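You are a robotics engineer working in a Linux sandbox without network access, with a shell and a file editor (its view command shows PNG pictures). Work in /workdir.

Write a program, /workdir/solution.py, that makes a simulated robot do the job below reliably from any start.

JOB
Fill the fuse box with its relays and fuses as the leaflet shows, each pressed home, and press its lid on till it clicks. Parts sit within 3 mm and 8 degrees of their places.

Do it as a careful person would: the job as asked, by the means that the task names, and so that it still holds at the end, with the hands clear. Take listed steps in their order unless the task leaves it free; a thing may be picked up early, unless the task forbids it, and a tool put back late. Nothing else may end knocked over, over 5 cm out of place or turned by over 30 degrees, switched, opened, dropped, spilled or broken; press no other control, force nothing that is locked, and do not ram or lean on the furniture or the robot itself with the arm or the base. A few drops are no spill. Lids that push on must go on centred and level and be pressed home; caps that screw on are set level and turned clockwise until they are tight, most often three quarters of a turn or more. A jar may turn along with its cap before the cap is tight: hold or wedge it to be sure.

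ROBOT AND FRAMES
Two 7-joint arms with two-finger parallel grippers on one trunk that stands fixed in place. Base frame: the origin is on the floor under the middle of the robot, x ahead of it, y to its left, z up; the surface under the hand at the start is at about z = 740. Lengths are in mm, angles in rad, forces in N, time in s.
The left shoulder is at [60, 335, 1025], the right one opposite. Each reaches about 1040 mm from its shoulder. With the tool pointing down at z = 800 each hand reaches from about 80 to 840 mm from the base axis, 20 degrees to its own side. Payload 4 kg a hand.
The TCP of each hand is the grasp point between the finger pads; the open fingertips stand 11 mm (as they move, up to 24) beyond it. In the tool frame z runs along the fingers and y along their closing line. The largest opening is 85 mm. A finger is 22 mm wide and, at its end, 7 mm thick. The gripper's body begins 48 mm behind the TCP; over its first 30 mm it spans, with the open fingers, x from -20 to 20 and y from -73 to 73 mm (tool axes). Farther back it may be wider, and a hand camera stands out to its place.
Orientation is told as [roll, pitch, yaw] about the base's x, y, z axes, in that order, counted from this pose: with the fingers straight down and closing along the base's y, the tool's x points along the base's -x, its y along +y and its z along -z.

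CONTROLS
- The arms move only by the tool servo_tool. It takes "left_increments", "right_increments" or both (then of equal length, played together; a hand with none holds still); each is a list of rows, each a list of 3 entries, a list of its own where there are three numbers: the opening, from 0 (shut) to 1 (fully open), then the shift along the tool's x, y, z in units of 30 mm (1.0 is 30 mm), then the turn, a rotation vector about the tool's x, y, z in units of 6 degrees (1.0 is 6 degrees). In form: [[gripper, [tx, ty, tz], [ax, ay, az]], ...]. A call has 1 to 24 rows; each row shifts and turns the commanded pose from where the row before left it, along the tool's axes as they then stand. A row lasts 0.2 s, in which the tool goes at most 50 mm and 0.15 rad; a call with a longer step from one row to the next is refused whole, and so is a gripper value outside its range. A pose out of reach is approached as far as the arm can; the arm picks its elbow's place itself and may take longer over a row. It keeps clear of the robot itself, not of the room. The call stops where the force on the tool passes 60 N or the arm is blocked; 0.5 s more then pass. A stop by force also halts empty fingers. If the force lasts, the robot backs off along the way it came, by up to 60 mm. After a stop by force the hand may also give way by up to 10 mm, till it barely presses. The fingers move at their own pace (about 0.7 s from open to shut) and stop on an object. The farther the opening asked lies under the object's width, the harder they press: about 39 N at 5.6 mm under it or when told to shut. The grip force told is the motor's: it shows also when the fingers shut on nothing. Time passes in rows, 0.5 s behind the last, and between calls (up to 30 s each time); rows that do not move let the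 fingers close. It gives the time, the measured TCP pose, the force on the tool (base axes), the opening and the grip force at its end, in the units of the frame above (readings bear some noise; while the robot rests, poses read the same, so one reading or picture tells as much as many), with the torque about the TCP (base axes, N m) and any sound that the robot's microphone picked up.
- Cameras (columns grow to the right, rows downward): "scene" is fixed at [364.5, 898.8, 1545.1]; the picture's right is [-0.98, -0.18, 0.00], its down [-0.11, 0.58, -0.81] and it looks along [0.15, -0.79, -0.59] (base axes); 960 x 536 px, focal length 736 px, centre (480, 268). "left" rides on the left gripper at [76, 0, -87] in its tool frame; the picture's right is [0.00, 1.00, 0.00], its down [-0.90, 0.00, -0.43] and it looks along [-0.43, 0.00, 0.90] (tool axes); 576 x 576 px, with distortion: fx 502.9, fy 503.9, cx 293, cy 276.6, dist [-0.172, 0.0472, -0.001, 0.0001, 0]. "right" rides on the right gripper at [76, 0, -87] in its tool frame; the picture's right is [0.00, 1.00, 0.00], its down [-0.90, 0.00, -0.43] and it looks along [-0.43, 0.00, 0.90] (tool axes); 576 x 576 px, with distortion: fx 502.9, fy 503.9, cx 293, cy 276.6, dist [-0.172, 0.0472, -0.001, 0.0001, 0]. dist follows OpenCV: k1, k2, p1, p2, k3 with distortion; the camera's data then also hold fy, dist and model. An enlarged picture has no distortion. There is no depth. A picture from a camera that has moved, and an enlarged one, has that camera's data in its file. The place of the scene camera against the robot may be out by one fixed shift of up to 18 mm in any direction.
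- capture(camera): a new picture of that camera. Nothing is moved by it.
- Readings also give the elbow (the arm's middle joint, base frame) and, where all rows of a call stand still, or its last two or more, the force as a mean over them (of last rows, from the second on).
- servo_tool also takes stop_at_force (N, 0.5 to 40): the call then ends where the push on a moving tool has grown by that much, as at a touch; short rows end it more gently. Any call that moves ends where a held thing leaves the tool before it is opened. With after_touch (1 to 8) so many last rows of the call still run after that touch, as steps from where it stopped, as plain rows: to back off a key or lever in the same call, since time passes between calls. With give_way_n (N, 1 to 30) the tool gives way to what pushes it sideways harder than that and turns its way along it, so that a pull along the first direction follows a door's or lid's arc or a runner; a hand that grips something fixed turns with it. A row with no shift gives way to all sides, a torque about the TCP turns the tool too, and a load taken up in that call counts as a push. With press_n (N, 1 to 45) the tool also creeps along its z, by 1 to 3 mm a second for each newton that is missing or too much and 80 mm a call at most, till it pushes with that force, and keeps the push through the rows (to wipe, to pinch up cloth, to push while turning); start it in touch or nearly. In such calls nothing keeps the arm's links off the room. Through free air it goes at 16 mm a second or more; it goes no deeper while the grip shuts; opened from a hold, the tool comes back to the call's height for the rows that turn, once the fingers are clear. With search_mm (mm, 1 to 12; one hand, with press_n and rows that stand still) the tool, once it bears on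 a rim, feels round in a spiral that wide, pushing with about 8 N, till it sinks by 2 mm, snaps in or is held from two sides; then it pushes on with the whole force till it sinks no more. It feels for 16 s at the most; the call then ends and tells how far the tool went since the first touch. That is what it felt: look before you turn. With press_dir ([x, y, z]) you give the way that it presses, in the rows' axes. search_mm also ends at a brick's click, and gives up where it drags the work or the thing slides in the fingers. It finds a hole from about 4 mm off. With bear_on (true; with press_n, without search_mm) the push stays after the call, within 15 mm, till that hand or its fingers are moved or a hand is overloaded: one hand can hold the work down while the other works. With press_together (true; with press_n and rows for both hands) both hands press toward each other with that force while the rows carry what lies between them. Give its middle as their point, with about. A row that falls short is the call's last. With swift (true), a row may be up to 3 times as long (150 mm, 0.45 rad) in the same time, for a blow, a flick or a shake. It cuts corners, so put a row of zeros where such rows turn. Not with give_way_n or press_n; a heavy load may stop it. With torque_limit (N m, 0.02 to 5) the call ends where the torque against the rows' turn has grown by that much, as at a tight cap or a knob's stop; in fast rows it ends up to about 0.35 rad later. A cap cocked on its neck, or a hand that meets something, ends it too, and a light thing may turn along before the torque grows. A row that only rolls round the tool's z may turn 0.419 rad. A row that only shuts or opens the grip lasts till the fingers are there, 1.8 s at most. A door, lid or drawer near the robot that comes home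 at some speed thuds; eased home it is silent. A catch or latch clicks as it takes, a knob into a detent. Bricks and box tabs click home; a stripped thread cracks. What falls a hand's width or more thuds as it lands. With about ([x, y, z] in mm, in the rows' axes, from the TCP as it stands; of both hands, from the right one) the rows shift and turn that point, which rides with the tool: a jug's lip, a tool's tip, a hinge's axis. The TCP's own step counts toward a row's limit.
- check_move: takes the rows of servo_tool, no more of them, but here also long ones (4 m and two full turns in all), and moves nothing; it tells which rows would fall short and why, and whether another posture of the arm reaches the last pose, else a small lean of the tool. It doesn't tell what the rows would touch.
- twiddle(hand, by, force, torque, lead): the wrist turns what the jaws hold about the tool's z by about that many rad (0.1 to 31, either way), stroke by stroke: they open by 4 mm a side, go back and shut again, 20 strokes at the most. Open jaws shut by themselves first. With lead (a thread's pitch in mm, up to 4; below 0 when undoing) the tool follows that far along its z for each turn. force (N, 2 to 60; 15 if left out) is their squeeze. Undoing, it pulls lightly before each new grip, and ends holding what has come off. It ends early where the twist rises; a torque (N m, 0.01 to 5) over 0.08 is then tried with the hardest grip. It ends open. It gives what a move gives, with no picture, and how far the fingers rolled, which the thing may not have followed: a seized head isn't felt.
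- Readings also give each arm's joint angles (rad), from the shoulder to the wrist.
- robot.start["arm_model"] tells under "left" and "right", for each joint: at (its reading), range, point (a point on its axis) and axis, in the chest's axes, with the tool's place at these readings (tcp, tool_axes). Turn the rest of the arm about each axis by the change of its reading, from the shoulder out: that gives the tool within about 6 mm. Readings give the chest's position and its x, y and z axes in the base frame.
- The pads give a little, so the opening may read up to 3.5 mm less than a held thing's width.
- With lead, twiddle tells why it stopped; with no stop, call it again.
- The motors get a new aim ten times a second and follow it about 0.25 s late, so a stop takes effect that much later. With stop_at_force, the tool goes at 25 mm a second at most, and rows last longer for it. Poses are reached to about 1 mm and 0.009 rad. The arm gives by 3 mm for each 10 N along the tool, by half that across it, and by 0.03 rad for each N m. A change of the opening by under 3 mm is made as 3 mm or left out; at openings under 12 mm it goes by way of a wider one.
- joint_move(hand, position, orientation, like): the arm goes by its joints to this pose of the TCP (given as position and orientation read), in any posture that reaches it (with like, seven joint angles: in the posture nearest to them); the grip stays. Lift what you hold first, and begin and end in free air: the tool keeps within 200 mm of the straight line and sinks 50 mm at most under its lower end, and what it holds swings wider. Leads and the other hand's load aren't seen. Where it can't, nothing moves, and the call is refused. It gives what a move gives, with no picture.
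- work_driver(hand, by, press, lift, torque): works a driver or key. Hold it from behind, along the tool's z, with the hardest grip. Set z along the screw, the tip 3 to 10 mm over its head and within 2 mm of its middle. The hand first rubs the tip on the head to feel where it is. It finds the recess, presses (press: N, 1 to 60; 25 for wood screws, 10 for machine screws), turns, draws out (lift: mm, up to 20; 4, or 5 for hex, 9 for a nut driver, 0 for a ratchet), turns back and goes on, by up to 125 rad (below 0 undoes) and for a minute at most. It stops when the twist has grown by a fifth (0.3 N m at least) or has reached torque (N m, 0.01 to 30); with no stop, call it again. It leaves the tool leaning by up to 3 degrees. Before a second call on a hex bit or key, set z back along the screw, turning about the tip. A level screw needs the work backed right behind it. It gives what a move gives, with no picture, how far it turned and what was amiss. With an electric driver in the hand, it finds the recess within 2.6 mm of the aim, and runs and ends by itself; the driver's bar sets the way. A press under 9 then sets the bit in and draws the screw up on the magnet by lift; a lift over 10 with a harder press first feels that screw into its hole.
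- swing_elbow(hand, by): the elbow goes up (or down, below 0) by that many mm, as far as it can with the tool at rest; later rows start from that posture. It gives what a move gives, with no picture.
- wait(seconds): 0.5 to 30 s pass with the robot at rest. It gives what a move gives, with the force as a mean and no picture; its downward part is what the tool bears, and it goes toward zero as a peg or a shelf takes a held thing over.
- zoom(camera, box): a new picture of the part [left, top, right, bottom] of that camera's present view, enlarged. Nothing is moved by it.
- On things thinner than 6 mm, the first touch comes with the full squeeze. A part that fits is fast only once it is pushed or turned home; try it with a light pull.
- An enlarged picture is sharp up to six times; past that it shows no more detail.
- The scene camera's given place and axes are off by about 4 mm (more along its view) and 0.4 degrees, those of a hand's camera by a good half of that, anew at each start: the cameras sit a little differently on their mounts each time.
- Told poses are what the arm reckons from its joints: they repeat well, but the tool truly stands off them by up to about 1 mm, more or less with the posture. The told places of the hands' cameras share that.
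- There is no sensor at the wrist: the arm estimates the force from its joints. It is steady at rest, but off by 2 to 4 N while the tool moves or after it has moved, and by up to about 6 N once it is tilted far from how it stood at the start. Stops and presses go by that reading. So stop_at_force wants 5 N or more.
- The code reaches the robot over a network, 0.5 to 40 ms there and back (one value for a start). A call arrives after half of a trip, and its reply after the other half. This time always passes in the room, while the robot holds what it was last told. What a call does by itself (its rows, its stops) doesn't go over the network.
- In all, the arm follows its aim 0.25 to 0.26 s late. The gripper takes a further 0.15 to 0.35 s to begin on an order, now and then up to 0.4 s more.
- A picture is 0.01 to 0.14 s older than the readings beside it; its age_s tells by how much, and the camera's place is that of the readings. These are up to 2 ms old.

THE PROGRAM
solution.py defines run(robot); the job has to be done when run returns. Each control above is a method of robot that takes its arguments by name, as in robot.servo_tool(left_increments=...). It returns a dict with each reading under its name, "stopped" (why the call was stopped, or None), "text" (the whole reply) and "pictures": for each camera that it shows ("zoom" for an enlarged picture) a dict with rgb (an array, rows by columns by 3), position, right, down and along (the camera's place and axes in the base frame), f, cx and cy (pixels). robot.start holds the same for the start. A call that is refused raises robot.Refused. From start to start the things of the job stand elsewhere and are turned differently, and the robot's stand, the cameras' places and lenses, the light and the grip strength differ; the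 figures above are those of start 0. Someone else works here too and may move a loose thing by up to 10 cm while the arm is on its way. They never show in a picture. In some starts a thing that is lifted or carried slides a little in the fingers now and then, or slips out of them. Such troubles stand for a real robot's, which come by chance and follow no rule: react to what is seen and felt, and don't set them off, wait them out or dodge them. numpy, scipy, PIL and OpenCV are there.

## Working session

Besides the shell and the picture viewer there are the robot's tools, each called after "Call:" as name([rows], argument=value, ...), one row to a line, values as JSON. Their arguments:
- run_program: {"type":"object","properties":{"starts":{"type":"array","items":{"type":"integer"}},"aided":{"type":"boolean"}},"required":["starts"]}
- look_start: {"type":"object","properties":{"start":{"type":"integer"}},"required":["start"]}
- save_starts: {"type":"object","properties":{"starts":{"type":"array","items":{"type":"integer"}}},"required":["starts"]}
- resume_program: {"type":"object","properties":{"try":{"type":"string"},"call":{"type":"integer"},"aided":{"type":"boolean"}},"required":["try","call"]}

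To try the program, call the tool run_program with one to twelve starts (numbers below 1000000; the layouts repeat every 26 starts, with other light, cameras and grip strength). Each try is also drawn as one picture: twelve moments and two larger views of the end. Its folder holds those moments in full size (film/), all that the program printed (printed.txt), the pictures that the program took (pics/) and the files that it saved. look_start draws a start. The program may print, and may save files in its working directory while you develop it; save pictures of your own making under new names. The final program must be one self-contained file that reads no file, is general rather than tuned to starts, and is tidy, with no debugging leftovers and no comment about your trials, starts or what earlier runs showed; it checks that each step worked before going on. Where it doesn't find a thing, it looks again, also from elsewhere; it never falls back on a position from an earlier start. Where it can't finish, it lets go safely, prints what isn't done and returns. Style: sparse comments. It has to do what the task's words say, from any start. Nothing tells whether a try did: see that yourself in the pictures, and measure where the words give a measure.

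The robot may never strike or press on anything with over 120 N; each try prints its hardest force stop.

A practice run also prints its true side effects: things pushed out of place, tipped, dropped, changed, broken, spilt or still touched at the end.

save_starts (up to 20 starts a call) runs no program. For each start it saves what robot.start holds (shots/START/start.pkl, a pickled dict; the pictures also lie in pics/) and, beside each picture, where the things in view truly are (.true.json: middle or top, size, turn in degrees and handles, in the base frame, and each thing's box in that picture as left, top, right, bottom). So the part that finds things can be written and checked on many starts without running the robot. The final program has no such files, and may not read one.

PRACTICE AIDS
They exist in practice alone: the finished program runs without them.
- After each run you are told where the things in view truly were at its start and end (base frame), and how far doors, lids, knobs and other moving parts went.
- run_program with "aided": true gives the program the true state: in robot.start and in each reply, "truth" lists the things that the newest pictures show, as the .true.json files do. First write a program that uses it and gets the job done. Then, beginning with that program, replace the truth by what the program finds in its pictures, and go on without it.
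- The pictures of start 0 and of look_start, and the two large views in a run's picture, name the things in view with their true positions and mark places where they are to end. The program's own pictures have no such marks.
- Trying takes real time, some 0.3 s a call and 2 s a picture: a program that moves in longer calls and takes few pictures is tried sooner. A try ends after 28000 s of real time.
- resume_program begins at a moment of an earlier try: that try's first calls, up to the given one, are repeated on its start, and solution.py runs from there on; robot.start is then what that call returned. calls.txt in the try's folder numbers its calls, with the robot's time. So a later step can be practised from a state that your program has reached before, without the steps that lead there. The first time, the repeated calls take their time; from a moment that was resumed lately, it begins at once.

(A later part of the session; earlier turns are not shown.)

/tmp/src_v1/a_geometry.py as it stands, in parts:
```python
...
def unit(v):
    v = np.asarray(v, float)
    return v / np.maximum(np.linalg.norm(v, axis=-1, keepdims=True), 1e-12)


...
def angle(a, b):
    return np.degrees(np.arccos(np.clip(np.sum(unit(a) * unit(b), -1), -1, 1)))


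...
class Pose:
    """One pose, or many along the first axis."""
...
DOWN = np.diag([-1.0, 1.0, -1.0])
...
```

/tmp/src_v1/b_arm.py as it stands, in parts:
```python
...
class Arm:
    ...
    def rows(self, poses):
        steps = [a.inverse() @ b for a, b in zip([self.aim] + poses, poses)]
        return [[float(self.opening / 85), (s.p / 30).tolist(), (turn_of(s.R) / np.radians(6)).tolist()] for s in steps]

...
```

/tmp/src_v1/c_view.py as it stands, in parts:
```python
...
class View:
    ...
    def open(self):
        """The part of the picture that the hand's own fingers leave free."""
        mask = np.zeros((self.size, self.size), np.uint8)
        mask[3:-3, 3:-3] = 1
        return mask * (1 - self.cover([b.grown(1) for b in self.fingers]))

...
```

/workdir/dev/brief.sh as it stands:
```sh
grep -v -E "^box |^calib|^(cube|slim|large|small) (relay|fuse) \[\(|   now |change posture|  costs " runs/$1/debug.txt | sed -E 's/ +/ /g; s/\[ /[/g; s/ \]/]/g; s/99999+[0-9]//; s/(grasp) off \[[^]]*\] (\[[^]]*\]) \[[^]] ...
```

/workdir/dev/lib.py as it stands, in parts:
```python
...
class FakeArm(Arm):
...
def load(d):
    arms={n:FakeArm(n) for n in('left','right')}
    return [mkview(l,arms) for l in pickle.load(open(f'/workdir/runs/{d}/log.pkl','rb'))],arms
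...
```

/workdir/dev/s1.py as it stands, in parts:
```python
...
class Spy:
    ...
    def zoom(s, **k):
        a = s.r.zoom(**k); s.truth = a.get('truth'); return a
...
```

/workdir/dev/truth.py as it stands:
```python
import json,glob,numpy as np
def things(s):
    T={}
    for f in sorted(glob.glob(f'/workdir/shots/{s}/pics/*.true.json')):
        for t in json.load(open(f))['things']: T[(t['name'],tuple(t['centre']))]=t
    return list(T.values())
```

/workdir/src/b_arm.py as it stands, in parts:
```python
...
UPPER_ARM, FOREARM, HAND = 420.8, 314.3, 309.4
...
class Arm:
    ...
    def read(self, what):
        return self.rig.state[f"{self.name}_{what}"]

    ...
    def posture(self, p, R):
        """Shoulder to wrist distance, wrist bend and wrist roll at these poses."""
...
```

```bash
cd /workdir; cat > dev/j1.py <<'E'
exec(open('/workdir/dev/lib.py').read())
def pose(st,n): return Pose(st[n+'_position'],Rotation.from_euler('xyz',st[n+'_orientation']).as_matrix()@DOWN)
def table(run,n):
    C=pickle.load(open(f'runs/{run}/calls.pkl','rb')); a=FakeArm(n); rows=[]
    for c in C:
        if not (n+'_increments' in c['k'] or c['k'].get('hand')==n): continue
        st=c['st']; P=pose(st,n); sp,b,ro=a.posture(P.p,P.R); q=st[n+'_joint angles']
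        line=P.p-HAND*P.R[:,2]-a.shoulder; al=unit(line); e=np.array(st[n+'_elbow'])-a.shoulder; e-=al*(e@al)
        up=unit(Z-al*al[2]); out=np.cross(al,up)*-a.side
        sw=np.degrees(np.arctan2(e@out,e@up))
        m=unit(np.cross(np.cross(al,[0,.6*a.side,1]),al)); sm=np.degrees(np.arctan2(m@out,m@up))
        rows.append([st['time'],*P.p,angle(P.R[:,2],-Z),sw,sm,sp,b,np.degrees(q[5]),np.degrees(ro),np.degrees(a.side*q[6]),*np.degrees(q[:5]),c['control']=='joint_move',len(c['k'].get(n+'_increments',[]))])
    return np.array(rows,float)
if __name__=='__main__':
    r=table(sys.argv[1],sys.argv[2]); print('t x y z tilt | swivel model | span | bend q6 | roll q7 | q1..q5 jm rows')
    last=None
    for x in r:
        if float(sys.argv[3])<x[0]<float(sys.argv[4]) and (last is None or abs(x[1:12]-last[1:12]).max()>25): print(' '.join(f'{v:5.0f}' for v in x)); last=x
E
python dev/j1.py 020_start1 left 0 560
```

```text
t x y z tilt | swivel model | span | bend q6 | roll q7 | q1..q5 jm rows
    5   403   369   980     0     1    38   435    71    61   -33     4    -9    10    -3   109     0     0    24
    9   380   400   929     0    -2    37   391    62    51  -119   -74    -3    12    11   118    -3     0    14
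   43   455   232   985     3     9    32   478    69    63    47    69    -5    17   -25   100     9     0    24
   46   492   151  1011     4    24    29   539    75    72   131   137    -6    28   -46    86    23     0    14
   48   637   161  1003    11    29    30   614    74    73   141   143    -2    40   -41    67    32     0     6
   51   584   -21   922    24    29    25   539    42    43   143   141    11    42   -42    86    46     0     9
   56   680   167   986    14     4    30   623    69    63    -5    13    14    38    -4    65     6     0    24
   58   696   201   997    13    -1    31   641    74    68   -32   -12    14    40     3    60     1     0     7
   60   607   120   996     1    -0    29   648    86    82   -37   -20    22    40     2    58    -1     0     5
   62   667   201   986    17    -6    32   595    61    58   -88   -57    15    34    12    73   -17     0    10
   64   540   184   991     6   -11    32   560    72    70  -136  -102    27    28    22    83   -17     0     8
   67   651    -6   951    12   -12    28   692    82    83  -125  -108    30    53    16    41   -24     0     9
   72   654    15   901    29    28    30   642    61    61    79    81     2    56   -32    58    -2     0    24
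   74   656    21   886    35    43    30   634    58    58   141   134    -6    62   -48    61     9     0     9
   80   450   302   918     9    -2    34   440    57    54   -55   -14     1    20     6   108   -14     0    24
   83   379   399   929     0    -6    37   390    62    51  -119   -70     8    12    24   118    -6     0    11
  120   424    47   885    45     0    30   435    38    57   -92   -63    10    36     1   109   -57     0    12
  123   434     1   928    15   -10    25   595    79    80  -140  -116    44    40    16    74   -18     0     8
  126   424    33   886    35    -1    29   469    44    58  -112   -80    19    35     4   103   -46     0     6
  130   416    16   861    35    -0    29   463    39    53  -111   -78    21    37     2   104   -48     0     4
  141   693   -19   871    14   -13    28   706    78    79  -121  -106    28    63    17    35   -29     0    11
  145   693   -19   841    14   -13    28   701    74    76  -121  -105    28    65    16    37   -29     0     4
  161   741   214   818    49   -29    30   477    48   -12  -125   -45    42    55    37   102     5     0    18
  164   521   214   970    49   -30    25   317    57    -4  -128   -35    89    27    75   134    -1     0     9
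  171   520   247   970    24    33    35   468    48    48   -28   -24   -45    33   -62   101    13     1     0
  175   788   249   824    24    45    31   678    61    63   -12   -17   -16    70   -46    45    25     0    12
  177   759   214   809     6    30    30   685    71    71   -36   -35     1    67   -31    42    34     0     5
  182   759   215   776     6    29    30   682    68    67   -37   -36     1    69   -30    44    34     0     7
  186   759   215   830     6    29    30   688    74    73   -35   -34     2    66   -30    41    32     0     3
  190   396    15   854    47    51    30   408    29    25     9   -32   -24    60   -62   113     8     0    14
  211   407    58   895    47    53    31   416    37    34     2   -31   -33    58   -68   112     8     0     6
  212   418   100   936    47    54    32   433    47    44    -2   -29   -40    55   -72   108     6     0     4
  216   380   400   931     0    11    37   391    62    52  -119   -90   -44    15   -38   116    12     0    16
  226   380   152   944    21    41    32   347    36    40    34    24   -46    33   -89   125    41     0    24
  229   382    55   949    29    51    27   349    24    42    87    61   -28    41   -92   125    67     0    12
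  235   402    58   907    44    43    31   345    17    13     2   -39   -34    46   -66   125     1     0    24
  241   421    60   869    61    28    31   401    39    42  -143  -141   -24    53   -35   115   -55     0    24
  248   417    27   848    62    33    31   402    37    37  -137  -138   -21    58   -38   115   -58     0     5
  261   692   -59   871    25    20    28   696    68    68  -117  -112    17    64   -20    39    -6     0    18
  264   693   -59   840    25    20    28   691    65    65  -116  -111    16    66   -20    40    -6     0     4
  282   721   264   824    54   -41    30   427    52   -31  -139   -66    46    60    50   112    20     0    19
  285   519   263   969    53   -34    28   269    58   -22  -138   -55    83    29    80   142    23     0     9
  291   520   273   970    12    16    34   471    59    51   -53   -35   -21    22   -38   101    20     1     0
  294   780   273   821    12    27    31   665    61    60   -31   -28    -6    63   -29    50    30     0    12
  301   784   271   782    12    27    31   664    58    56   -32   -29    -6    66   -28    51    30     0     6
  307   784   272   836    12    27    31   672    64    63   -30   -27    -5    63   -29    47    29     0     3
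  312   471    79   868     9    54    26   552    70    82   115    98     1    58   -66    83    49     0    24
  314   416    46   806    12    61    24   531    63    81   140   118     5    66   -69    88    55     0     8
  324   463    84   858    32    56    30   540    63    67    89    68   -18    63   -65    85    26     0    14
  328   403    45   814    18     9    21   373    31    20    -3    10    33    32   -16   121    55     0     8
  331   419    42   802     0    25    24   473    46    46    37    37    16    44   -35   101    34     0     5
  336   418    41   771     0    25    24   466    42    42    33    34    17    47   -34   103    37     0     7
  340   418    41   824     0    26    24   477    49    49    38    37    15    43   -37   100    33     0     3
  343   414     9   850    34    43    29   465    38    39    66    48   -12    53   -56   102    12     0     7
  362   428    38   900    33    43    29   479    47    48    65    51   -18    49   -60    99    10     0     6
  368   379   400   930     0     1    37   389    62    51  -120   -78   -15    11    -3   118     1     0    24
  405   801   107   835    55    12    31   663    49    56  -146  -137    -6    70   -11    51   -54     0    17
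  411   793    63   827    37    26    30   642    35    35     2     8    -1    64   -28    58    -4     0    24
  417   786    22   820    24    40    28   671    49    51   139   135     9    68   -42    49    49     0    24
  424   791    18   792    24    40    28   672    46    49   139   135    10    71   -41    48    49     0     5
  433   792    28   845    24    40    28   674    51    54   141   137     9    67   -42    47    47     0     5
  439   727   -31   861    48   -14    22   676    74    59   -77   -67    52    67    18    48    36     0    24
  441   749   -20   834    51   -19    23   690    75    60   -92   -82    51    72    22    43    35     0     5
  444   777    25   827    24    14    28   661    48    43   -52   -41    17    61   -14    53    16     0     8
  450   772    23   799    24    15    28   653    44    40   -44   -34    17    63   -16    55    20     0     3
  458   773    22   830    24    16    28   659    48    44   -43   -33    17    61   -16    53    19     0     3
  461   410    48   803    24    -9    22   340    30    -3  -136   -73    57    32    17   128    28     0    14
  464   410    47   777    24   -12    22   333    31   -10  -147   -72    60    37    21   130    26     0    10
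  467   409    47   822    24    -7    22   340    30     1  -131   -71    56    29    16   128    27     0     6
  471   409    47   970    24     2    22   401    43    32   -86   -58    40    10    -5   116    18     0     7
  478   446    91   970    45    46    32   511    64    63    81    69   -29    50   -63    92    -2     1     0
  480   445    90   816    45    48    31   484    48    47    93    76   -26    64   -54    98     5     0     8
  483   437    36   813    17    28    26   566    68    68    48    48    15    53   -34    80    19     0     8
  487   422    51   810     1    20    24   476    48    46    29    35    19    42   -29   100    27     0     5
  491   421    50   778     1    19    24   469    44    41    26    33    20    45   -27   102    29     0     5
  495   422    50   832     0    20    24   477    50    48    30    36    18    39   -30   100    25     0     3
  498   412    25   843    47    51    30   421    31    27   100    63   -25    62   -60   111     6     0     9
  533   424    68   884    47    51    31   429    39    36    93    65   -32    58   -65   109     5     0     6
  539   380   400   930     0     1    37   391    62    51  -119   -79   -17    12    -5   117     1     0    24
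```

```bash
cd /workdir; cat > dev/c1.py <<'E'
import pickle,sys,numpy as np
C=pickle.load(open(f'/workdir/runs/{sys.argv[1]}/calls.pkl','rb'))
for c in C:
    st=c['st']
    if float(sys.argv[2])<=st['time']<=float(sys.argv[3]):
        n='left' if 'left_increments' in c['k'] or c['k'].get('hand')=='left' else 'right'
        rows=c['k'].get(n+'_increments',[])
        print(c['n'],st['time'],n[0],len(rows),{k:v for k,v in c['k'].items() if 'incr' not in k and k!='press_dir'},st[n+'_position'],'F',st[n+'_ft_force'],'w',st[n+'_width'],st[n+'_grip_force'],(st['stopped'] or '')[:90],{k:v for k,v in st.items() if not k.startswith(('left_','right_','chest','time','stopped'))} or '')
E
python dev/c1.py 020_start1 418 436; echo; python dev/c1.py 020_start1 1385 1402; echo; python dev/c1.py 020_start1 1540 1558; echo;  python dev/c1.py 020_start1 955 971; echo; python dev/c1.py 020_start19 1566 1583; echo; python dev/c1.py 020_start8 760 771;  python dev/c1.py 020_start9 160 190
```

```text
195 421.1 l 3 {} [791.1, 22.4, 814.1] F [0.9, -0.6, 0.8] w 49.2 0.1  {"left joints allow a turn about the tool's z of": [0.698, -6.109]}
196 422.1 l 1 {} [791.2, 22.4, 814.4] F [0.8, -0.6, 0.8] w 49.2 0.0  {"left joints allow a turn about the tool's z of": [0.698, -6.109]}
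197 423.8 l 5 {} [790.8, 17.6, 792.0] F [1.3, 0.0, 0.8] w 49.2 0.1  {"left joints allow a turn about the tool's z of": [0.698, -6.109]}
198 425.4 l 4 {'stop_at_force': 8} [791.7, 16.3, 783.1] F [1.7, -0.8, 0.3] w 49.2 0.0  {"left joints allow a turn about the tool's z of": [0.698, -6.109]}
199 427.3 l 1 {} [791.9, 16.2, 783.6] F [1.7, -0.7, 2.3] w 37.0 21.9  {"left joints allow a turn about the tool's z of": [0.698, -6.109]}
200 429.5 l 6 {'stop_at_force': 25} [791.8, 19.4, 801.1] F [1.2, -1.3, 0.6] w 20.1 1.9 stopped in row 6 (left hand): the held thing left the tool; the commanded pose is now the  {"left joints allow a turn about the tool's z of": [0.698, -6.109]}
201 431.1 l 1 {} [791.7, 19.3, 801.1] F [1.2, -1.3, 0.6] w 28.1 0.0  {"left joints allow a turn about the tool's z of": [0.698, -6.109]}
202 432.9 l 5 {} [791.6, 27.5, 845.0] F [1.9, -0.8, 0.1] w 28.1 0.0  {"left joints allow a turn about the tool's z of": [0.698, -6.109]}

601 1387.3 r 18 {} [609.8, -41.1, 858.0] F [0.3, -0.2, 2.9] w 5.3 19.5  {"right joints allow a turn about the tool's z of": [6.283, -0.698]}
603 1389.0 r 4 {} [610.0, -41.0, 836.0] F [-1.2, 2.0, 2.4] w 5.3 19.9  {"right joints allow a turn about the tool's z of": [6.283, -0.698]}
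604 1390.5 r 4 {} [610.4, -40.9, 826.3] F [-0.7, -0.4, 3.4] w 5.3 19.7  {"right joints allow a turn about the tool's z of": [6.283, -0.873]}
605 1393.4 r 11 {'stop_at_force': 8} [611.4, -40.6, 818.5] F [2.5, 0.3, 2.6] w 5.3 19.7 stopped in row 11 (right hand): the force on the tool changed by as much as was asked; the {"right joints allow a turn about the tool's z of": [6.283, -0.873]}
606 1396.9 r 14 {'stop_at_force': 32} [614.1, -40.0, 808.7] F [-4.9, -3.5, 24.9] w 5.3 19.5  {"right joints allow a turn about the tool's z of": [6.283, -0.873]}
607 1397.8 r 1 {} [614.1, -40.0, 808.8] F [-0.9, 0.2, 4.0] w 5.3 19.5  {"right joints allow a turn about the tool's z of": [6.283, -0.873]}
608 1400.1 r 8 {} [610.6, -40.8, 858.4] F [0.4, -0.1, 3.7] w 5.3 19.9  {"right joints allow a turn about the tool's z of": [6.283, -0.698]}

668 1543.8 r 17 {} [617.7, -40.0, 858.8] F [-0.3, -1.5, 1.7] w 5.3 19.5  {"right joints allow a turn about the tool's z of": [2.443, -3.84]}
670 1545.7 r 4 {} [617.8, -40.6, 836.2] F [1.5, 0.0, 3.9] w 5.3 18.7  {"right joints allow a turn about the tool's z of": [2.443, -3.84]}
671 1547.2 r 4 {} [617.8, -40.2, 826.9] F [0.3, -0.1, 4.4] w 5.3 19.6  {"right joints allow a turn about the tool's z of": [2.443, -3.84]}
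672 1550.2 r 11 {'stop_at_force': 8} [617.8, -40.0, 817.0] F [0.1, 0.0, 8.3] w 5.3 19.9  {"right joints allow a turn about the tool's z of": [2.443, -3.84]}
673 1553.5 r 13 {'stop_at_force': 32} [617.9, -40.0, 810.3] F [-8.5, -4.9, 32.1] w 5.3 19.8  {"right joints allow a turn about the tool's z of": [2.443, -3.84]}
674 1554.5 r 1 {} [617.9, -40.1, 810.3] F [-2.8, 0.5, 9.9] w 5.3 19.9  {"right joints allow a turn about the tool's z of": [2.443, -3.84]}
675 1556.6 r 7 {} [617.8, -40.0, 854.6] F [-0.2, -1.2, 2.2] w 5.3 19.9  {"right joints allow a turn about the tool's z of": [2.443, -3.84]}

427 957.3 l 21 {} [649.9, -123.6, 860.0] F [1.5, -0.2, 0.7] w 8.9 22.2  {"left joints allow a turn about the tool's z of": [5.411, -1.047]}
429 958.9 l 3 {} [651.0, -124.1, 847.3] F [1.1, -0.1, 0.3] w 8.9 21.4  {"left joints allow a turn about the tool's z of": [5.411, -1.047]}
430 960.4 l 4 {} [649.6, -124.4, 835.9] F [1.7, 0.2, 1.8] w 8.9 21.8  {"left joints allow a turn about the tool's z of": [5.411, -1.047]}
431 964.1 l 15 {'stop_at_force': 8} [649.8, -124.4, 822.7] F [2.3, -0.1, 1.8] w 8.9 21.5 stopped in row 15 (left hand): the force on the tool changed by as much as was asked; the  {"left joints allow a turn about the tool's z of": [5.411, -1.047]}
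432 967.9 l 15 {'stop_at_force': 32} [650.8, -123.0, 819.2] F [-1.9, 2.3, 3.0] w 9.2 21.9 stopped in row 15 (left hand): the force on the tool changed by as much as was asked; the  {"left joints allow a turn about the tool's z of": [5.411, -1.047]}
433 970.2 l 7 {} [648.6, -124.0, 861.3] F [0.5, -0.4, -0.4] w 8.9 21.8  {"left joints allow a turn about the tool's z of": [5.411, -1.047]}

640 1568.6 r 24 {} [560.6, -188.9, 868.1] F [-0.7, 1.7, -0.9] w 5.1 41.5  {"right joints allow a turn about the tool's z of": [6.283, -1.047]}
641 1570.0 r 3 {} [559.9, -188.9, 856.7] F [-0.5, 0.9, -0.2] w 5.1 41.4  {"right joints allow a turn about the tool's z of": [6.283, -1.047]}
643 1571.8 r 4 {} [560.1, -190.1, 836.6] F [-1.0, 1.5, -0.4] w 5.1 41.2  {"right joints allow a turn about the tool's z of": [6.283, -1.047]}
644 1573.3 r 4 {} [560.1, -190.2, 826.2] F [-1.3, 1.1, -0.3] w 5.1 42.0  {"right joints allow a turn about the tool's z of": [6.283, -1.047]}
645 1576.2 r 10 {'stop_at_force': 8} [560.6, -190.5, 818.8] F [-1.2, 1.2, 0.0] w 5.1 41.4 stopped in row 10 (right hand): the force on the tool changed by as much as was asked; the {"right joints allow a turn about the tool's z of": [6.283, -1.047]}
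646 1579.7 r 14 {'stop_at_force': 32} [560.0, -189.6, 812.0] F [-2.0, 0.3, -0.5] w 5.1 41.1 stopped in row 14 (right hand): the force on the tool changed by as much as was asked; the {"right joints allow a turn about the tool's z of": [6.283, -1.047]}
647 1582.0 r 7 {} [560.0, -190.1, 858.3] F [-0.9, 1.0, -2.0] w 5.1 40.9  {"right joints allow a turn about the tool's z of": [6.283, -1.047]}

349 770.8 r 2 {'press_n': 12, 'search_mm': 4} [638.4, -7.5, 832.7] F [-1.2, -0.7, 8.2] w 15.1 23.9  {"right joints allow a turn about the tool's z of": [5.934, -0.873], 'the right tool went since the first touch': [-7.2, 6.0, -0.8]}
78 160.3 r 4 {} [642.7, -23.2, 847.8] F [0.1, -0.2, 0.2] w 28.0 28.0  {"right joints allow a turn about the tool's z of": [5.76, -0.873]}
79 161.8 r 4 {} [643.3, -23.4, 838.4] F [-0.2, 0.5, -0.4] w 28.0 27.4  {"right joints allow a turn about the tool's z of": [5.76, -0.873]}
80 164.3 r 12 {'stop_at_force': 8} [643.3, -23.4, 833.2] F [0.0, 0.6, 0.4] w 28.0 27.9 stopped in row 9 (right hand): the force on the tool changed by as much as was asked; the  {"right joints allow a turn about the tool's z of": [5.76, -0.873]}
81 181.6 r 2 {'press_n': 12, 'search_mm': 4} [643.9, -21.6, 833.2] F [-1.2, 0.2, 7.8] w 28.0 27.7  {"right joints allow a turn about the tool's z of": [5.934, -0.873], 'the right tool went since the first touch': [0.6, 1.7, -0.1]}
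```

```bash
cd /workdir; bash dev/brief.sh 020_start9 | head -12; bash dev/brief.sh 020_start8 | head -90 | grep -v "^ *File\|^ *~\|Trace"
```

```text
black cube relay [735.46 96.62 754.31] t 94.0
 #0 study [1.49 0.7 0.38] turn [0.51 0.67 0.66] flip 0 match 0.74 lead 0.018
 pick left 1.4 w 28.0 bite 15.6 spare 5.5 tilt 15.0
 grasp [-0.28 0.38 -0.32] width 28.0 of 28.0 False
 #1 held [-0.02 -1.24 -0.2] turn [0.27 1.22 -0.54] flip 0 match 0.75 lead 0.062
 hand over to right 1.2 w 28.0 bite 9.6 giver bite 15.6
 grasp [0.14 0.55 -0.73] width 28.0 of 28.0 False
 box [-0.26 0.18 -0.25] [-0.14 0.07 -1.27] 0.35
 over [0.35 -0.05] [0.14 -3.02 -5.06] tilt 1.0 bite 8.3
 touch 10.1 of 11.0 [0.0, 0.6, 0.4] [0.35 -0.05] False
Traceback (most recent call last):
 File "solution.py", line 1902, in run
black cube relay [795.99 134.43 753.22] t 74.7
 #0 study [-1.25 0.29 -0.06] turn [-0.07 -0.03 -1.2] flip 0 match 0.68 lead 0.008
 pick right 2.5 w 28.0 bite 6.2 spare 5.5 tilt 30.0
 grasp [-0.47 -0.16 -0.12] width 27.9 of 28.0 False
 travel stopped right stopped in row 3 (right hand): the held thing left the tool; the commanded pose is now the measured one [406.87 -32.96 876.8] [6
 TROUBLE the black cube relay has slipped out of the fingers 105.0
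 search black cube relay [888.53 251.07 762.83] 0.2627905539139498
 #1 study [8.68 0.56 -7.26] turn [3.15 -2.14 -3.37] flip 120 match 0.23 lead 0.037
 #2 restudy [10.25 3.99 -7.97] turn [-0.31 -0.49 -3.24] flip 120 match 0.74 lead 0.017
 pick left 2.7 w 28.0 bite 4.7 spare 5.5 tilt 31.0
 grasp [0.47 0.09 0.07] width 27.9 of 28.0 False
 #3 held [-1.23 -0.51 0.69] turn [0.74 3.14 0.34] flip 0 match 0.77 lead 0.058
 hand over to right 1.6 w 28.0 bite 10.4 giver bite 2.9
 grasp [-0.36 0.13 -0.19] width 28.3 of 28.0 False
 box [0.06 -0.23 0.36] [-0.01 -0.11 0.57] 0.35
 over [0.27 0.13] [-3.82 -1.8 3.52] tilt 14.0 bite 10.4
 touch 11.1 of 11.0 [0.3, -2.2, 0.9] [0.77 -0.17] False
 search 3.8 [2.0, -1.2, 0.8] [-2.73 -2.37] sank False
 push -2.1 [-1.53 -0.27] [1.1, -1.1, 1.9] True
dark green cube relay [712.88 229.04 777.19] t 328.5
 #4 study [-0.89 0.52 -0.47] turn [0.27 0.87 0.42] flip 0 match 0.86 lead 0.045
 pick left 2.0 w 28.0 bite 16.7 spare 5.5 tilt 15.0
 grasp [0.2 0.36 -0.44] width 27.9 of 28.0 False
 box [0.51 1.35 0.14] [0.1 -0.19 -1.13] 0.5
 over [-0.71 -0.32] [-7.74 2.13 1.47] tilt 15.0 bite 16.7
 touch 7.8 of 11.0 [-0.2, -0.3, 0.8] [0.49 -1.02] False
 push 2.0 [0.69 -0.52] [0.6, -2.7, -0.4] True
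black cube relay [680.61 39.33 761.27] t 378.8
 #5 study [1.36 0.02 0.11] turn [-0.71 -0.45 -0.18] flip 0 match 0.65 lead 0.008
 pick left 2.0 w 28.0 bite 13.4 spare 3.5 tilt 1.0
 grasp [0.16 0.26 -0.26] width 27.9 of 28.0 False
 #6 held [-1.25 -0.32 0.36] turn [-0.39 -1. 0.5] flip 0 match 0.56 lead 0.032
 hand over to right 1.3 w 28.0 bite 7.3 giver bite 12.5
 grasp [0.25 1.28 -0.34] width 27.9 of 28.0 False
 box [0.32 0.14 0.67] [-0.22 0.37 -2.15] 0.51
 over [-0.46 -1.12] [-4.39 1.65 -2.99] tilt 0.0 bite 6.7
 touch 5.3 of 11.0 [0.7, -3.1, 0.5] [-0.26 -0.12] False
 push -0.5 [0.54 -0.12] [1.2, -2.3, -4.4] True
grey cube relay [780.69 244.02 756.57] t 456.6
 #7 study [1.01 0.18 1.7] turn [-1.64 -0.09 -0.78] flip 0 match 0.70 lead 0.020
 pick left 1.6 w 28.0 bite 8.6 spare 5.5 tilt 11.0
 grasp [-0.04 -0.01 0.39] width 27.9 of 28.0 False
 #8 held [0.21 1.07 2.] turn [-0.11 -3.81 0.97] flip 0 match 0.52 lead 0.048
 hand over to right 1.4 w 28.0 bite 9.6 giver bite 8.3
 grasp [0.13 -0.05 0.08] width 28.3 of 28.0 False
 box [0.75 -0.13 0.73] [-0.46 0.67 -1.2] 0.38
 over [0.12 -0.03] [-3.35 1.33 -1.94] tilt 0.0 bite 9.8
 touch 11.3 of 11.0 [1.5, -1.5, 0.0] [-0.08 0.27] False
 search 1.2 [-0.1, -1.6, 1.3] [1.42 0.97] sank True
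 push -0.5 [0.92 1.17] [-0.4, -1.7, 1.4] True
brown slim relay [798.89 -36.91 746.75] t 555.2
 #9 study [-1.03 1.07 -0.25] turn [-0.04 0.52 1.3] flip 0 match 0.80 lead 0.035
 pick right 4.4 w 23.0 bite 4.4 spare 5.5 tilt 45.0
 grasp [0.32 -0.74 -0.06] width 22.9 of 23.0 False
 #10 held [0.41 -0.84 0.98] turn [0.48 -1.2 -0.48] flip 0 match 0.82 lead 0.066
 hand over to left 3.0 w 23.0 bite 5.0 giver bite 3.8
 grasp [0.87 -0.25 -0.21] width 22.9 of 23.0 False
 #11 held [-1.69 -0.81 2.28] turn [-0.86 -2.52 -0.1] flip 0 match 0.86 lead 0.097
 hand over to right 1.2 w 15.0 bite 9.6 giver bite 2.5
 grasp [0.37 0.1 -0.12] width 15.1 of 15.0 False
 box [1.4 -0.26 0.56] [-0.34 0.73 2.15] 0.27
 over [-0.25 -0.51] [-1.62 -1.06 -0.47] tilt 0.0 bite 9.6
 touch 5.6 of 11.0 [2.0, -1.8, -0.5] [1.05 -0.71] False
 push -2.1 [0.95 0.29] [1.0, -2.7, 0.6] True
blue slim relay [807.84 58.34 746.62] t 650.3
 #12 study [-1.76 -0.39 -0.12] turn [0.36 0.12 -1.43] flip 0 match 0.79 lead 0.059
 pick right 4.7 w 23.0 bite 7.9 spare 5.5 tilt 45.0
 grasp [0.05 -0.48 0.43] width 22.9 of 23.0 False
 #13 held [-1.1 0.34 2.88] turn [0.78 -3.61 -1.53] flip 0 match 0.83 lead 0.092
 hand over to left 3.1 w 23.0 bite 5.0 giver bite 5.8
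 grasp [0.52 0.18 -0.01] width 22.9 of 23.0 False
 #14 held [-0.74 -1.3 2.8] turn [2.62 1.13 3.04] flip 0 match 0.70 lead 0.061
 hand over to right 1.2 w 15.0 bite 9.6 giver bite 2.5
 grasp [-0.24 -0.13 -0.08] width 15.5 of 15.0 False
 box [0.03 -0.63 0.29] [-0.94 1.02 0.9] 0.59
 over [-0.02 -0.18] [-1.01 -2.54 1.06] tilt 3.0 bite 10.0
 touch 10.1 of 11.0 [0.8, -1.7, 2.2] [0.08 0.52] False
 try: _run(robot)
 job.work()
 self.fill()
 self.install(part)
```

```bash
cd /workdir; python - <<'E'
import json,glob
for s in (9,8):
    f=glob.glob(f'shots/{s}/pics/*scene*.true.json')
    d=json.load(open(f[0]))
    d=d if isinstance(d,list) else d.get('things',d)
    for t in d:
        if 'box' in t.get('name','') or 'holder' in t.get('name','') or 'board' in t.get('name',''): print(s,t)
E
head -3 runs/020_start9/debug.txt | cut -c1-260; head -3 runs/020_start8/debug.txt | cut -c1-260; cat dev/truth.py
```

```text
   change posture left [0.703, 0.546, 1.278, 1.585, -0.529, 1.408, -2.52] [528.11  79.83   2.71]
     now [-0.745, 0.236, -0.653, 1.908, 0.166, 1.047, -1.546] [428.36  69.63  -2.04]
box 0.7125664949417114 [599. -93. 784.]
box 0.7856797575950623 [650. -90. 784.]
calibration [647.81 -89.44 783.98] [-0.05  0.01 -2.07] [('l', array([-1.86,  0.61,  2.88, -7.25, -1.2 ,  6.89])), ('r', array([ 0.57, -2.41,  0.13,  0.05, -5.62,  2.45]))] [0.11 0.14 0.15 0.34 0.29 0.18 0.32 0.21 0.11 0.44 0.36 0.44 0.33 0.33 0.54 0.48 0.59 0.
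cube relay [('black', [796.0, 134.0, 753.0], 0.5), ('black', [681.0, 39.0, 761.0], 0.36), ('black', [781.0, 244.0, 756.0], 0.05), ('dark green', [713.0, 229.0, 777.0], 0.64), ('dark green', None, 0.0), ('grey', [781.0, 244.0, 756.0], 0.33), ('grey', [681.0, 39
import json,glob,numpy as np
def things(s):
    T={}
    for f in sorted(glob.glob(f'/workdir/shots/{s}/pics/*.true.json')):
        for t in json.load(open(f))['things']: T[(t['name'],tuple(t['centre']))]=t
    return list(T.values())
```

```bash
cd /workdir; python dev/c1.py 020_start8 84 106 | sed 's/{"[a-z]* joints allow[^}]*}//' | cut -c1-220; python dev/c1.py 020_start1 1280 1296 | sed 's/{"[a-z]* joints allow[^}]*}//' | cut -c1-220;  python dev/c1.py 020_start1 1136 1151 | sed 's/{"[a-z]* joints allow[^}]*}//' | cut -c1-220; grep -c . runs/020_start8/printed.txt
```

```text
48 88.6 r 23 {} [764.6, 131.2, 810.4] F [-0.7, -2.2, -0.4] w 85.3 0.1  
50 91.4 r 8 {} [783.0, 92.4, 804.3] F [-1.0, -2.0, 1.6] w 85.3 0.1  
52 94.4 r 5 {} [778.0, 116.0, 806.7] F [-0.9, -2.2, 0.3] w 38.9 0.0  
53 95.4 r 1 {} [778.0, 115.9, 806.9] F [-0.9, -2.3, 0.1] w 38.9 0.0  
54 96.9 r 4 {} [778.0, 116.2, 791.9] F [0.8, -2.4, -0.1] w 38.9 0.0  
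55 98.8 r 6 {'stop_at_force': 8} [777.3, 115.7, 775.0] F [-0.1, -2.1, 0.8] w 38.9 0.1  
56 100.1 r 1 {} [777.4, 115.7, 775.5] F [0.0, -2.0, 1.0] w 27.9 24.3  
57 102.1 r 6 {'stop_at_force': 25} [777.4, 116.0, 793.8] F [0.6, -1.4, -0.9] w 27.9 23.7  
58 103.4 r 3 {} [777.4, 115.3, 828.8] F [0.7, -2.1, 0.1] w 27.9 23.8  
59 105.0 r 13 {} [697.8, 84.9, 872.0] F [0.4, -1.1, 1.3] w 0.0 19.3 stopped in row 3 (right hand): the held thing left the tool; the commanded pose is now the 
552 1281.0 l 8 {} [489.7, 176.4, 804.3] F [1.5, 0.5, -0.4] w 85.1 0.1  
554 1283.9 l 4 {} [490.4, 182.0, 798.9] F [1.4, -0.7, -0.3] w 30.4 0.1  
555 1284.8 l 1 {} [490.5, 182.1, 799.0] F [1.4, -0.6, -0.4] w 30.4 0.0  
556 1286.8 l 6 {} [491.6, 181.1, 773.2] F [2.5, -1.0, -0.2] w 30.4 0.1  
557 1288.1 l 3 {'stop_at_force': 8} [490.3, 180.9, 766.7] F [2.7, 0.1, 0.3] w 30.4 0.1  
558 1289.4 l 1 {} [491.2, 180.8, 766.8] F [2.9, 0.0, 0.4] w 19.1 22.2  
559 1291.4 l 6 {'stop_at_force': 25} [491.0, 180.8, 784.8] F [2.6, -0.8, -0.4] w 19.1 21.9  
560 1292.7 l 3 {} [490.3, 180.5, 820.0] F [1.7, 0.2, -0.9] w 19.1 22.1  
561 1295.1 l 24 {} [473.9, 147.0, 869.1] F [0.9, -0.4, -0.2] w 0.0 16.4 stopped in row 9 (left hand): the held thing left the tool; the commanded pose is now the  
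494 1141.5 l 24 {} [421.0, 58.4, 867.2] F [1.3, -2.1, 1.4] w 85.1 0.1  
496 1143.8 l 4 {} [428.0, 110.6, 896.9] F [1.4, -1.4, -1.4] w 85.1 0.0  
497 1148.3 l 19 {} [381.3, 399.3, 930.6] F [1.9, -0.9, -0.5] w 85.1 0.0  
498 1150.1 r 9 {} [413.9, -20.1, 843.0] F [0.9, 1.1, 0.9] w 0.0 12.4 stopped in row 6 (right hand): the held thing left the tool; the commanded pose is now the 
1
```

View /workdir/runs/020_start8/film.png

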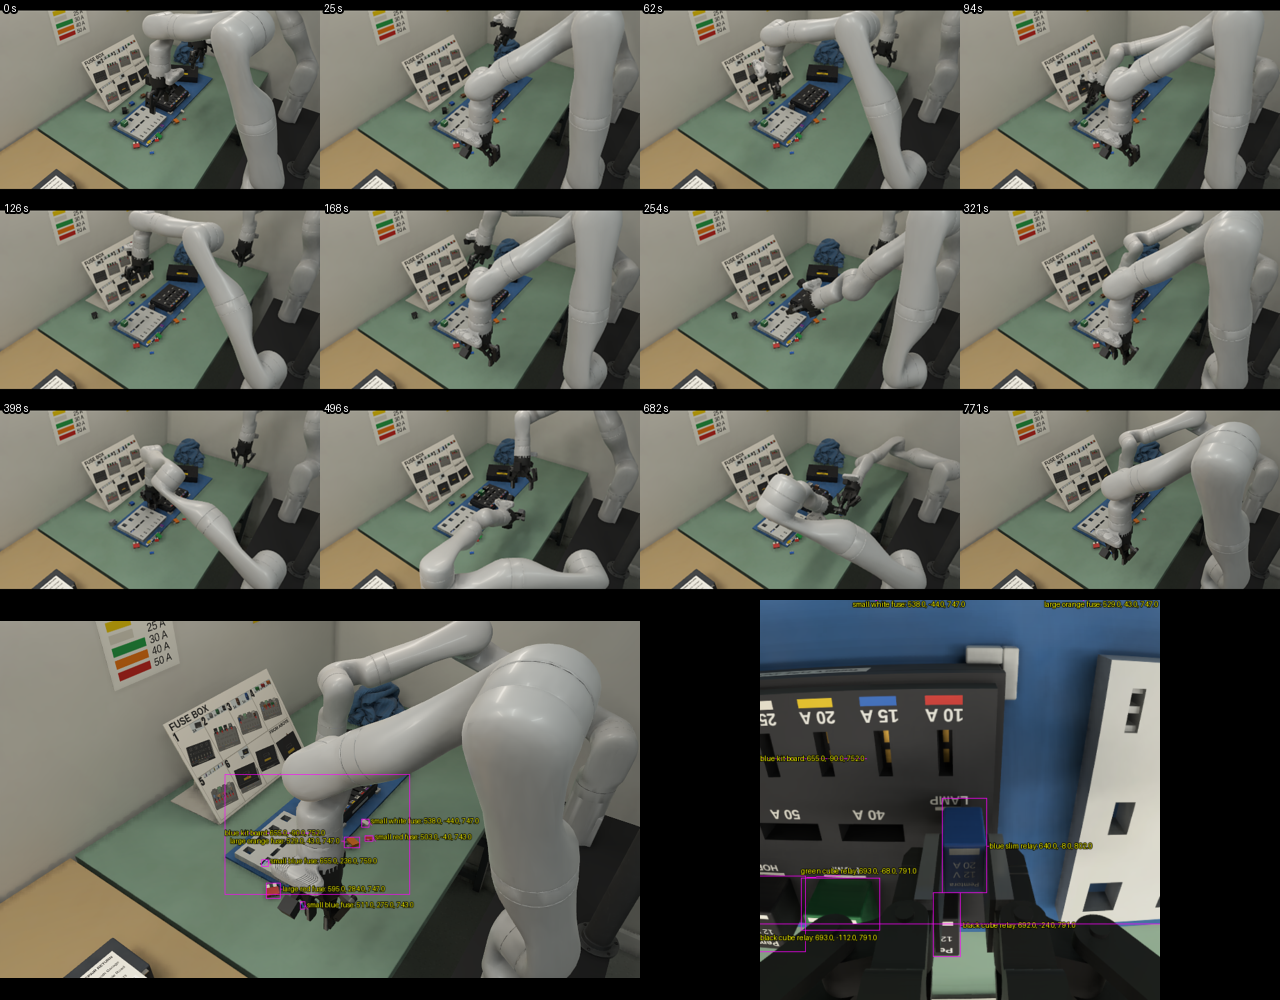

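```bash
cd /workdir; python -c "
import cv2,glob
f=sorted(glob.glob('runs/020_start19/pics/*zoom.png'))
print(len(f),{cv2.imread(x).shape for x in f[:30]})"; cat dev/p1.py dev/cal.py; du -sh runs; df -h /workdir | tail -1
```

```text
108 {(576, 576, 3)}
exec(open('/workdir/dev/cal.py').read())
import time
cv2.setNumThreads(1)
def truth_of(s,vs):
    T={}
    for t in things(s)+[v.tag[1] for v in vs if v.tag[0]=='part']:
        if not any(t['name']==u['name'] and np.linalg.norm(np.subtract(t['centre'],u['centre']))<6 for u in T.values()): T[(t['name'],tuple(t['centre']))]=t
    return list(T.values())
def tname(p): return (f"{p.kind.name.split()[0]} {p.colour} fuse" if 'fuse' in p.kind.name else f"{p.colour.split()[-1]} {p.kind.name}")
def report(s,sc,vs):
    T=truth_of(s,vs); errs=[]
    for p in sc.parts:
        if not p.pose: print('   MISSING',p,[(t['centre'],t['tilt']) for t in T if t['name']==tname(p)]); continue
        c=p.pose([0,0,-p.kind.pin_length/2]); ts=[t for t in T if t['name']==tname(p)]
        if not ts: print('   no truth',p,c); continue
        t=min(ts,key=lambda t:np.linalg.norm(c-t['centre'])); e=c-t['centre']; da=angle(p.pose.R[:,2],Z)-t['tilt']
        errs.append([*e,da])
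        if np.linalg.norm(e)>2.2 or abs(da)>8 or p.match<.3: print('   BAD',p,c,t['centre'],e,'tilt',t['tilt'],round(da),round(p.match,2))
    print(s,'err median',np.median(np.abs(errs),0),'minmatch',round(min(p.match for p in sc.parts),2),flush=True)
if __name__=='__main__':
  for s in map(int,sys.argv[1:]):
    OUT=open(f'/tmp/dbg{s}.txt','w')
    vs,arms,kit=loadcal(s); S=[v for v in vs if v.tag in('first','survey')]
    t=time.time(); sc=Scene(kit); sc.balance(sc.read(S[::3])); Rd=sc.read(S)
    lk=sc.find_leaflet(Rd); sc.find_lid(Rd); Rd=sc.read(S); sc.locate(Rd,sc.parts)
    print(s,'t',round(time.time()-t),'leaf',round(lk),(kit.inverse()@sc.leaflet).p.round(),'lid',sc.lid.pose and ((kit.inverse()@sc.lid.pose).p.round(),angle(sc.lid.pose.R[:,2],Z).round(),np.degrees(turn_of(sc.lid.pose.R)[2]).round(),round(float(sc.lid.match),2)))
    report(s,sc,vs); t=time.time(); leads=[]
    for p in sc.parts:
        if not p.pose: continue
        c=p.pose([0,0,-p.kind.pin_length/2])
        Zs=[v for v in vs if v.tag[0]=='part' and np.linalg.norm(c-v.tag[1]['centre'])<12]
        if len(Zs)>=2: p.pose,p.match,l=sc.refine(sc.read(Zs[-3:]),p,p.pose,partial(sc.unrest,p.kind),drops=(0,2,4)); leads.append(round(float(l),2))
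    print('  zoom'); report(s,sc,vs)
    pk=lambda P:P and (P.p,P.R)
    pickle.dump(dict(kit=pk(kit),leaflet=pk(sc.leaflet),lid=pk(sc.lid.pose),parts=[(pk(p.pose),p.match) for p in sc.parts],cast={n:a.cast for n,a in arms.items()}),open(f'/tmp/scene{s}.pkl','wb'))
exec(open('/workdir/dev/lib.py').read())
import os
RUNS={int(d.split('start')[1]):os.path.basename(d) for d in glob.glob('/workdir/runs/01[78]_start*')}
def loadcal(s):
    vs,arms=load(RUNS[s])
    f=f'/tmp/cal{s}.pkl'
    if not os.path.exists(f):
        _,box=match_box(vs[0],Pose([620,-150,BOX_TOP]),200,range(-12,13,3))
        box=calibrate([v for v in vs if v.tag in('first','survey')],box)
        pickle.dump((box.p,box.R,{n:a.mount_error for n,a in arms.items()}),open(f,'wb'))
    p,R,m=pickle.load(open(f,'rb'))
    for n in m: arms[n].mount_error=m[n]
    for v in vs: v.place()
    return vs,arms,Pose(p,R)
def ortho(vs,pose,xr,yr,k):
    x=np.arange(xr[1],xr[0],-1/k); y=np.arange(yr[1],yr[0],-1/k)
    ims=[]
    for v in vs:
        im,seen=flatten(v,pose,x,y); im[~seen]=np.nan; ims.append(im)
    import warnings
    with warnings.catch_warnings():
        warnings.simplefilter('ignore'); im=np.nan_to_num(np.nanmedian(ims,0)).astype(np.uint8).copy()
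    for xx in range(-1000,1000,10):
        if xr[0]<xx<=xr[1]:
            i=int((xr[1]-xx)*k); cv2.line(im,(0,i),(12 if xx%50 else 24,i),(255,255,0)); 
            if xx%20==0: cv2.putText(im,str(xx),(26,i+4),0,.4,(255,255,0))
        if yr[0]<xx<=yr[1]:
            j=int((yr[1]-xx)*k); cv2.line(im,(j,0),(j,12 if xx%50 else 24),(255,255,0)); 
            if xx%20==0: cv2.putText(im,str(xx),(j-12,38),0,.4,(255,255,0))
    return im
EDGES=[(i,j) for i in range(8) for j in range(i) if bin(i^j).count('1')==1]
def draw(im,v,b,col=(255,0,255),k=1,off=(0,0)):
    px=(v.project(b.corners())+.5)*k-.5-off
    for i,j in EDGES: cv2.line(im,tuple((px[i]*16).astype(int)),tuple((px[j]*16).astype(int)),col,1,cv2.LINE_AA,4)
def crop(v,c,r,size,blocks=(),gamma=1,cols=None):
    px=v.project(np.asarray(c,float)); k=size/(2*r*v.scale(np.asarray(c,float))); off=(px+.5)*k-size/2
    im=cv2.warpAffine(v.rgb,np.array([[k,0,k*.5-.5-off[0]],[0,k,k*.5-.5-off[1]]]),(size,size),flags=cv2.INTER_CUBIC)
    im=((im/255)**gamma*255).astype(np.uint8)
    for n,b in enumerate(blocks): draw(im,v,b,cols[n] if cols else (255,0,255),k,off)
    return im
def loadscene(s):
    vs,arms,kit=loadcal(s); d=pickle.load(open(f'/tmp/scene{s}.pkl','rb')); up=lambda P:P and Pose(*P)
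    sc=Scene(kit); sc.leaflet=up(d['leaflet']); sc.leaflet=sc.leaflet if sc.leaflet.R[2,2]<.99 else sc.leaflet@Pose([0,0,0],spin(Y,30)); sc.lid.pose=up(d['lid'])
    for p,(P,m) in zip(sc.parts,d['parts']): p.pose=up(P); p.match=m
    for n,a in arms.items(): a.cast=d['cast'][n]
    return vs,arms,sc
def cropmap(v,m,c,r,size):
    import copy; w=copy.copy(v); w.rgb=np.dstack([(np.clip(-m,0,1)*255),np.clip(m,0,1)*255,m*0]).astype(np.uint8); return crop(w,c,r,size)
3.3G	runs
/dev/vda        252G  4.9G   77G   6% /
```

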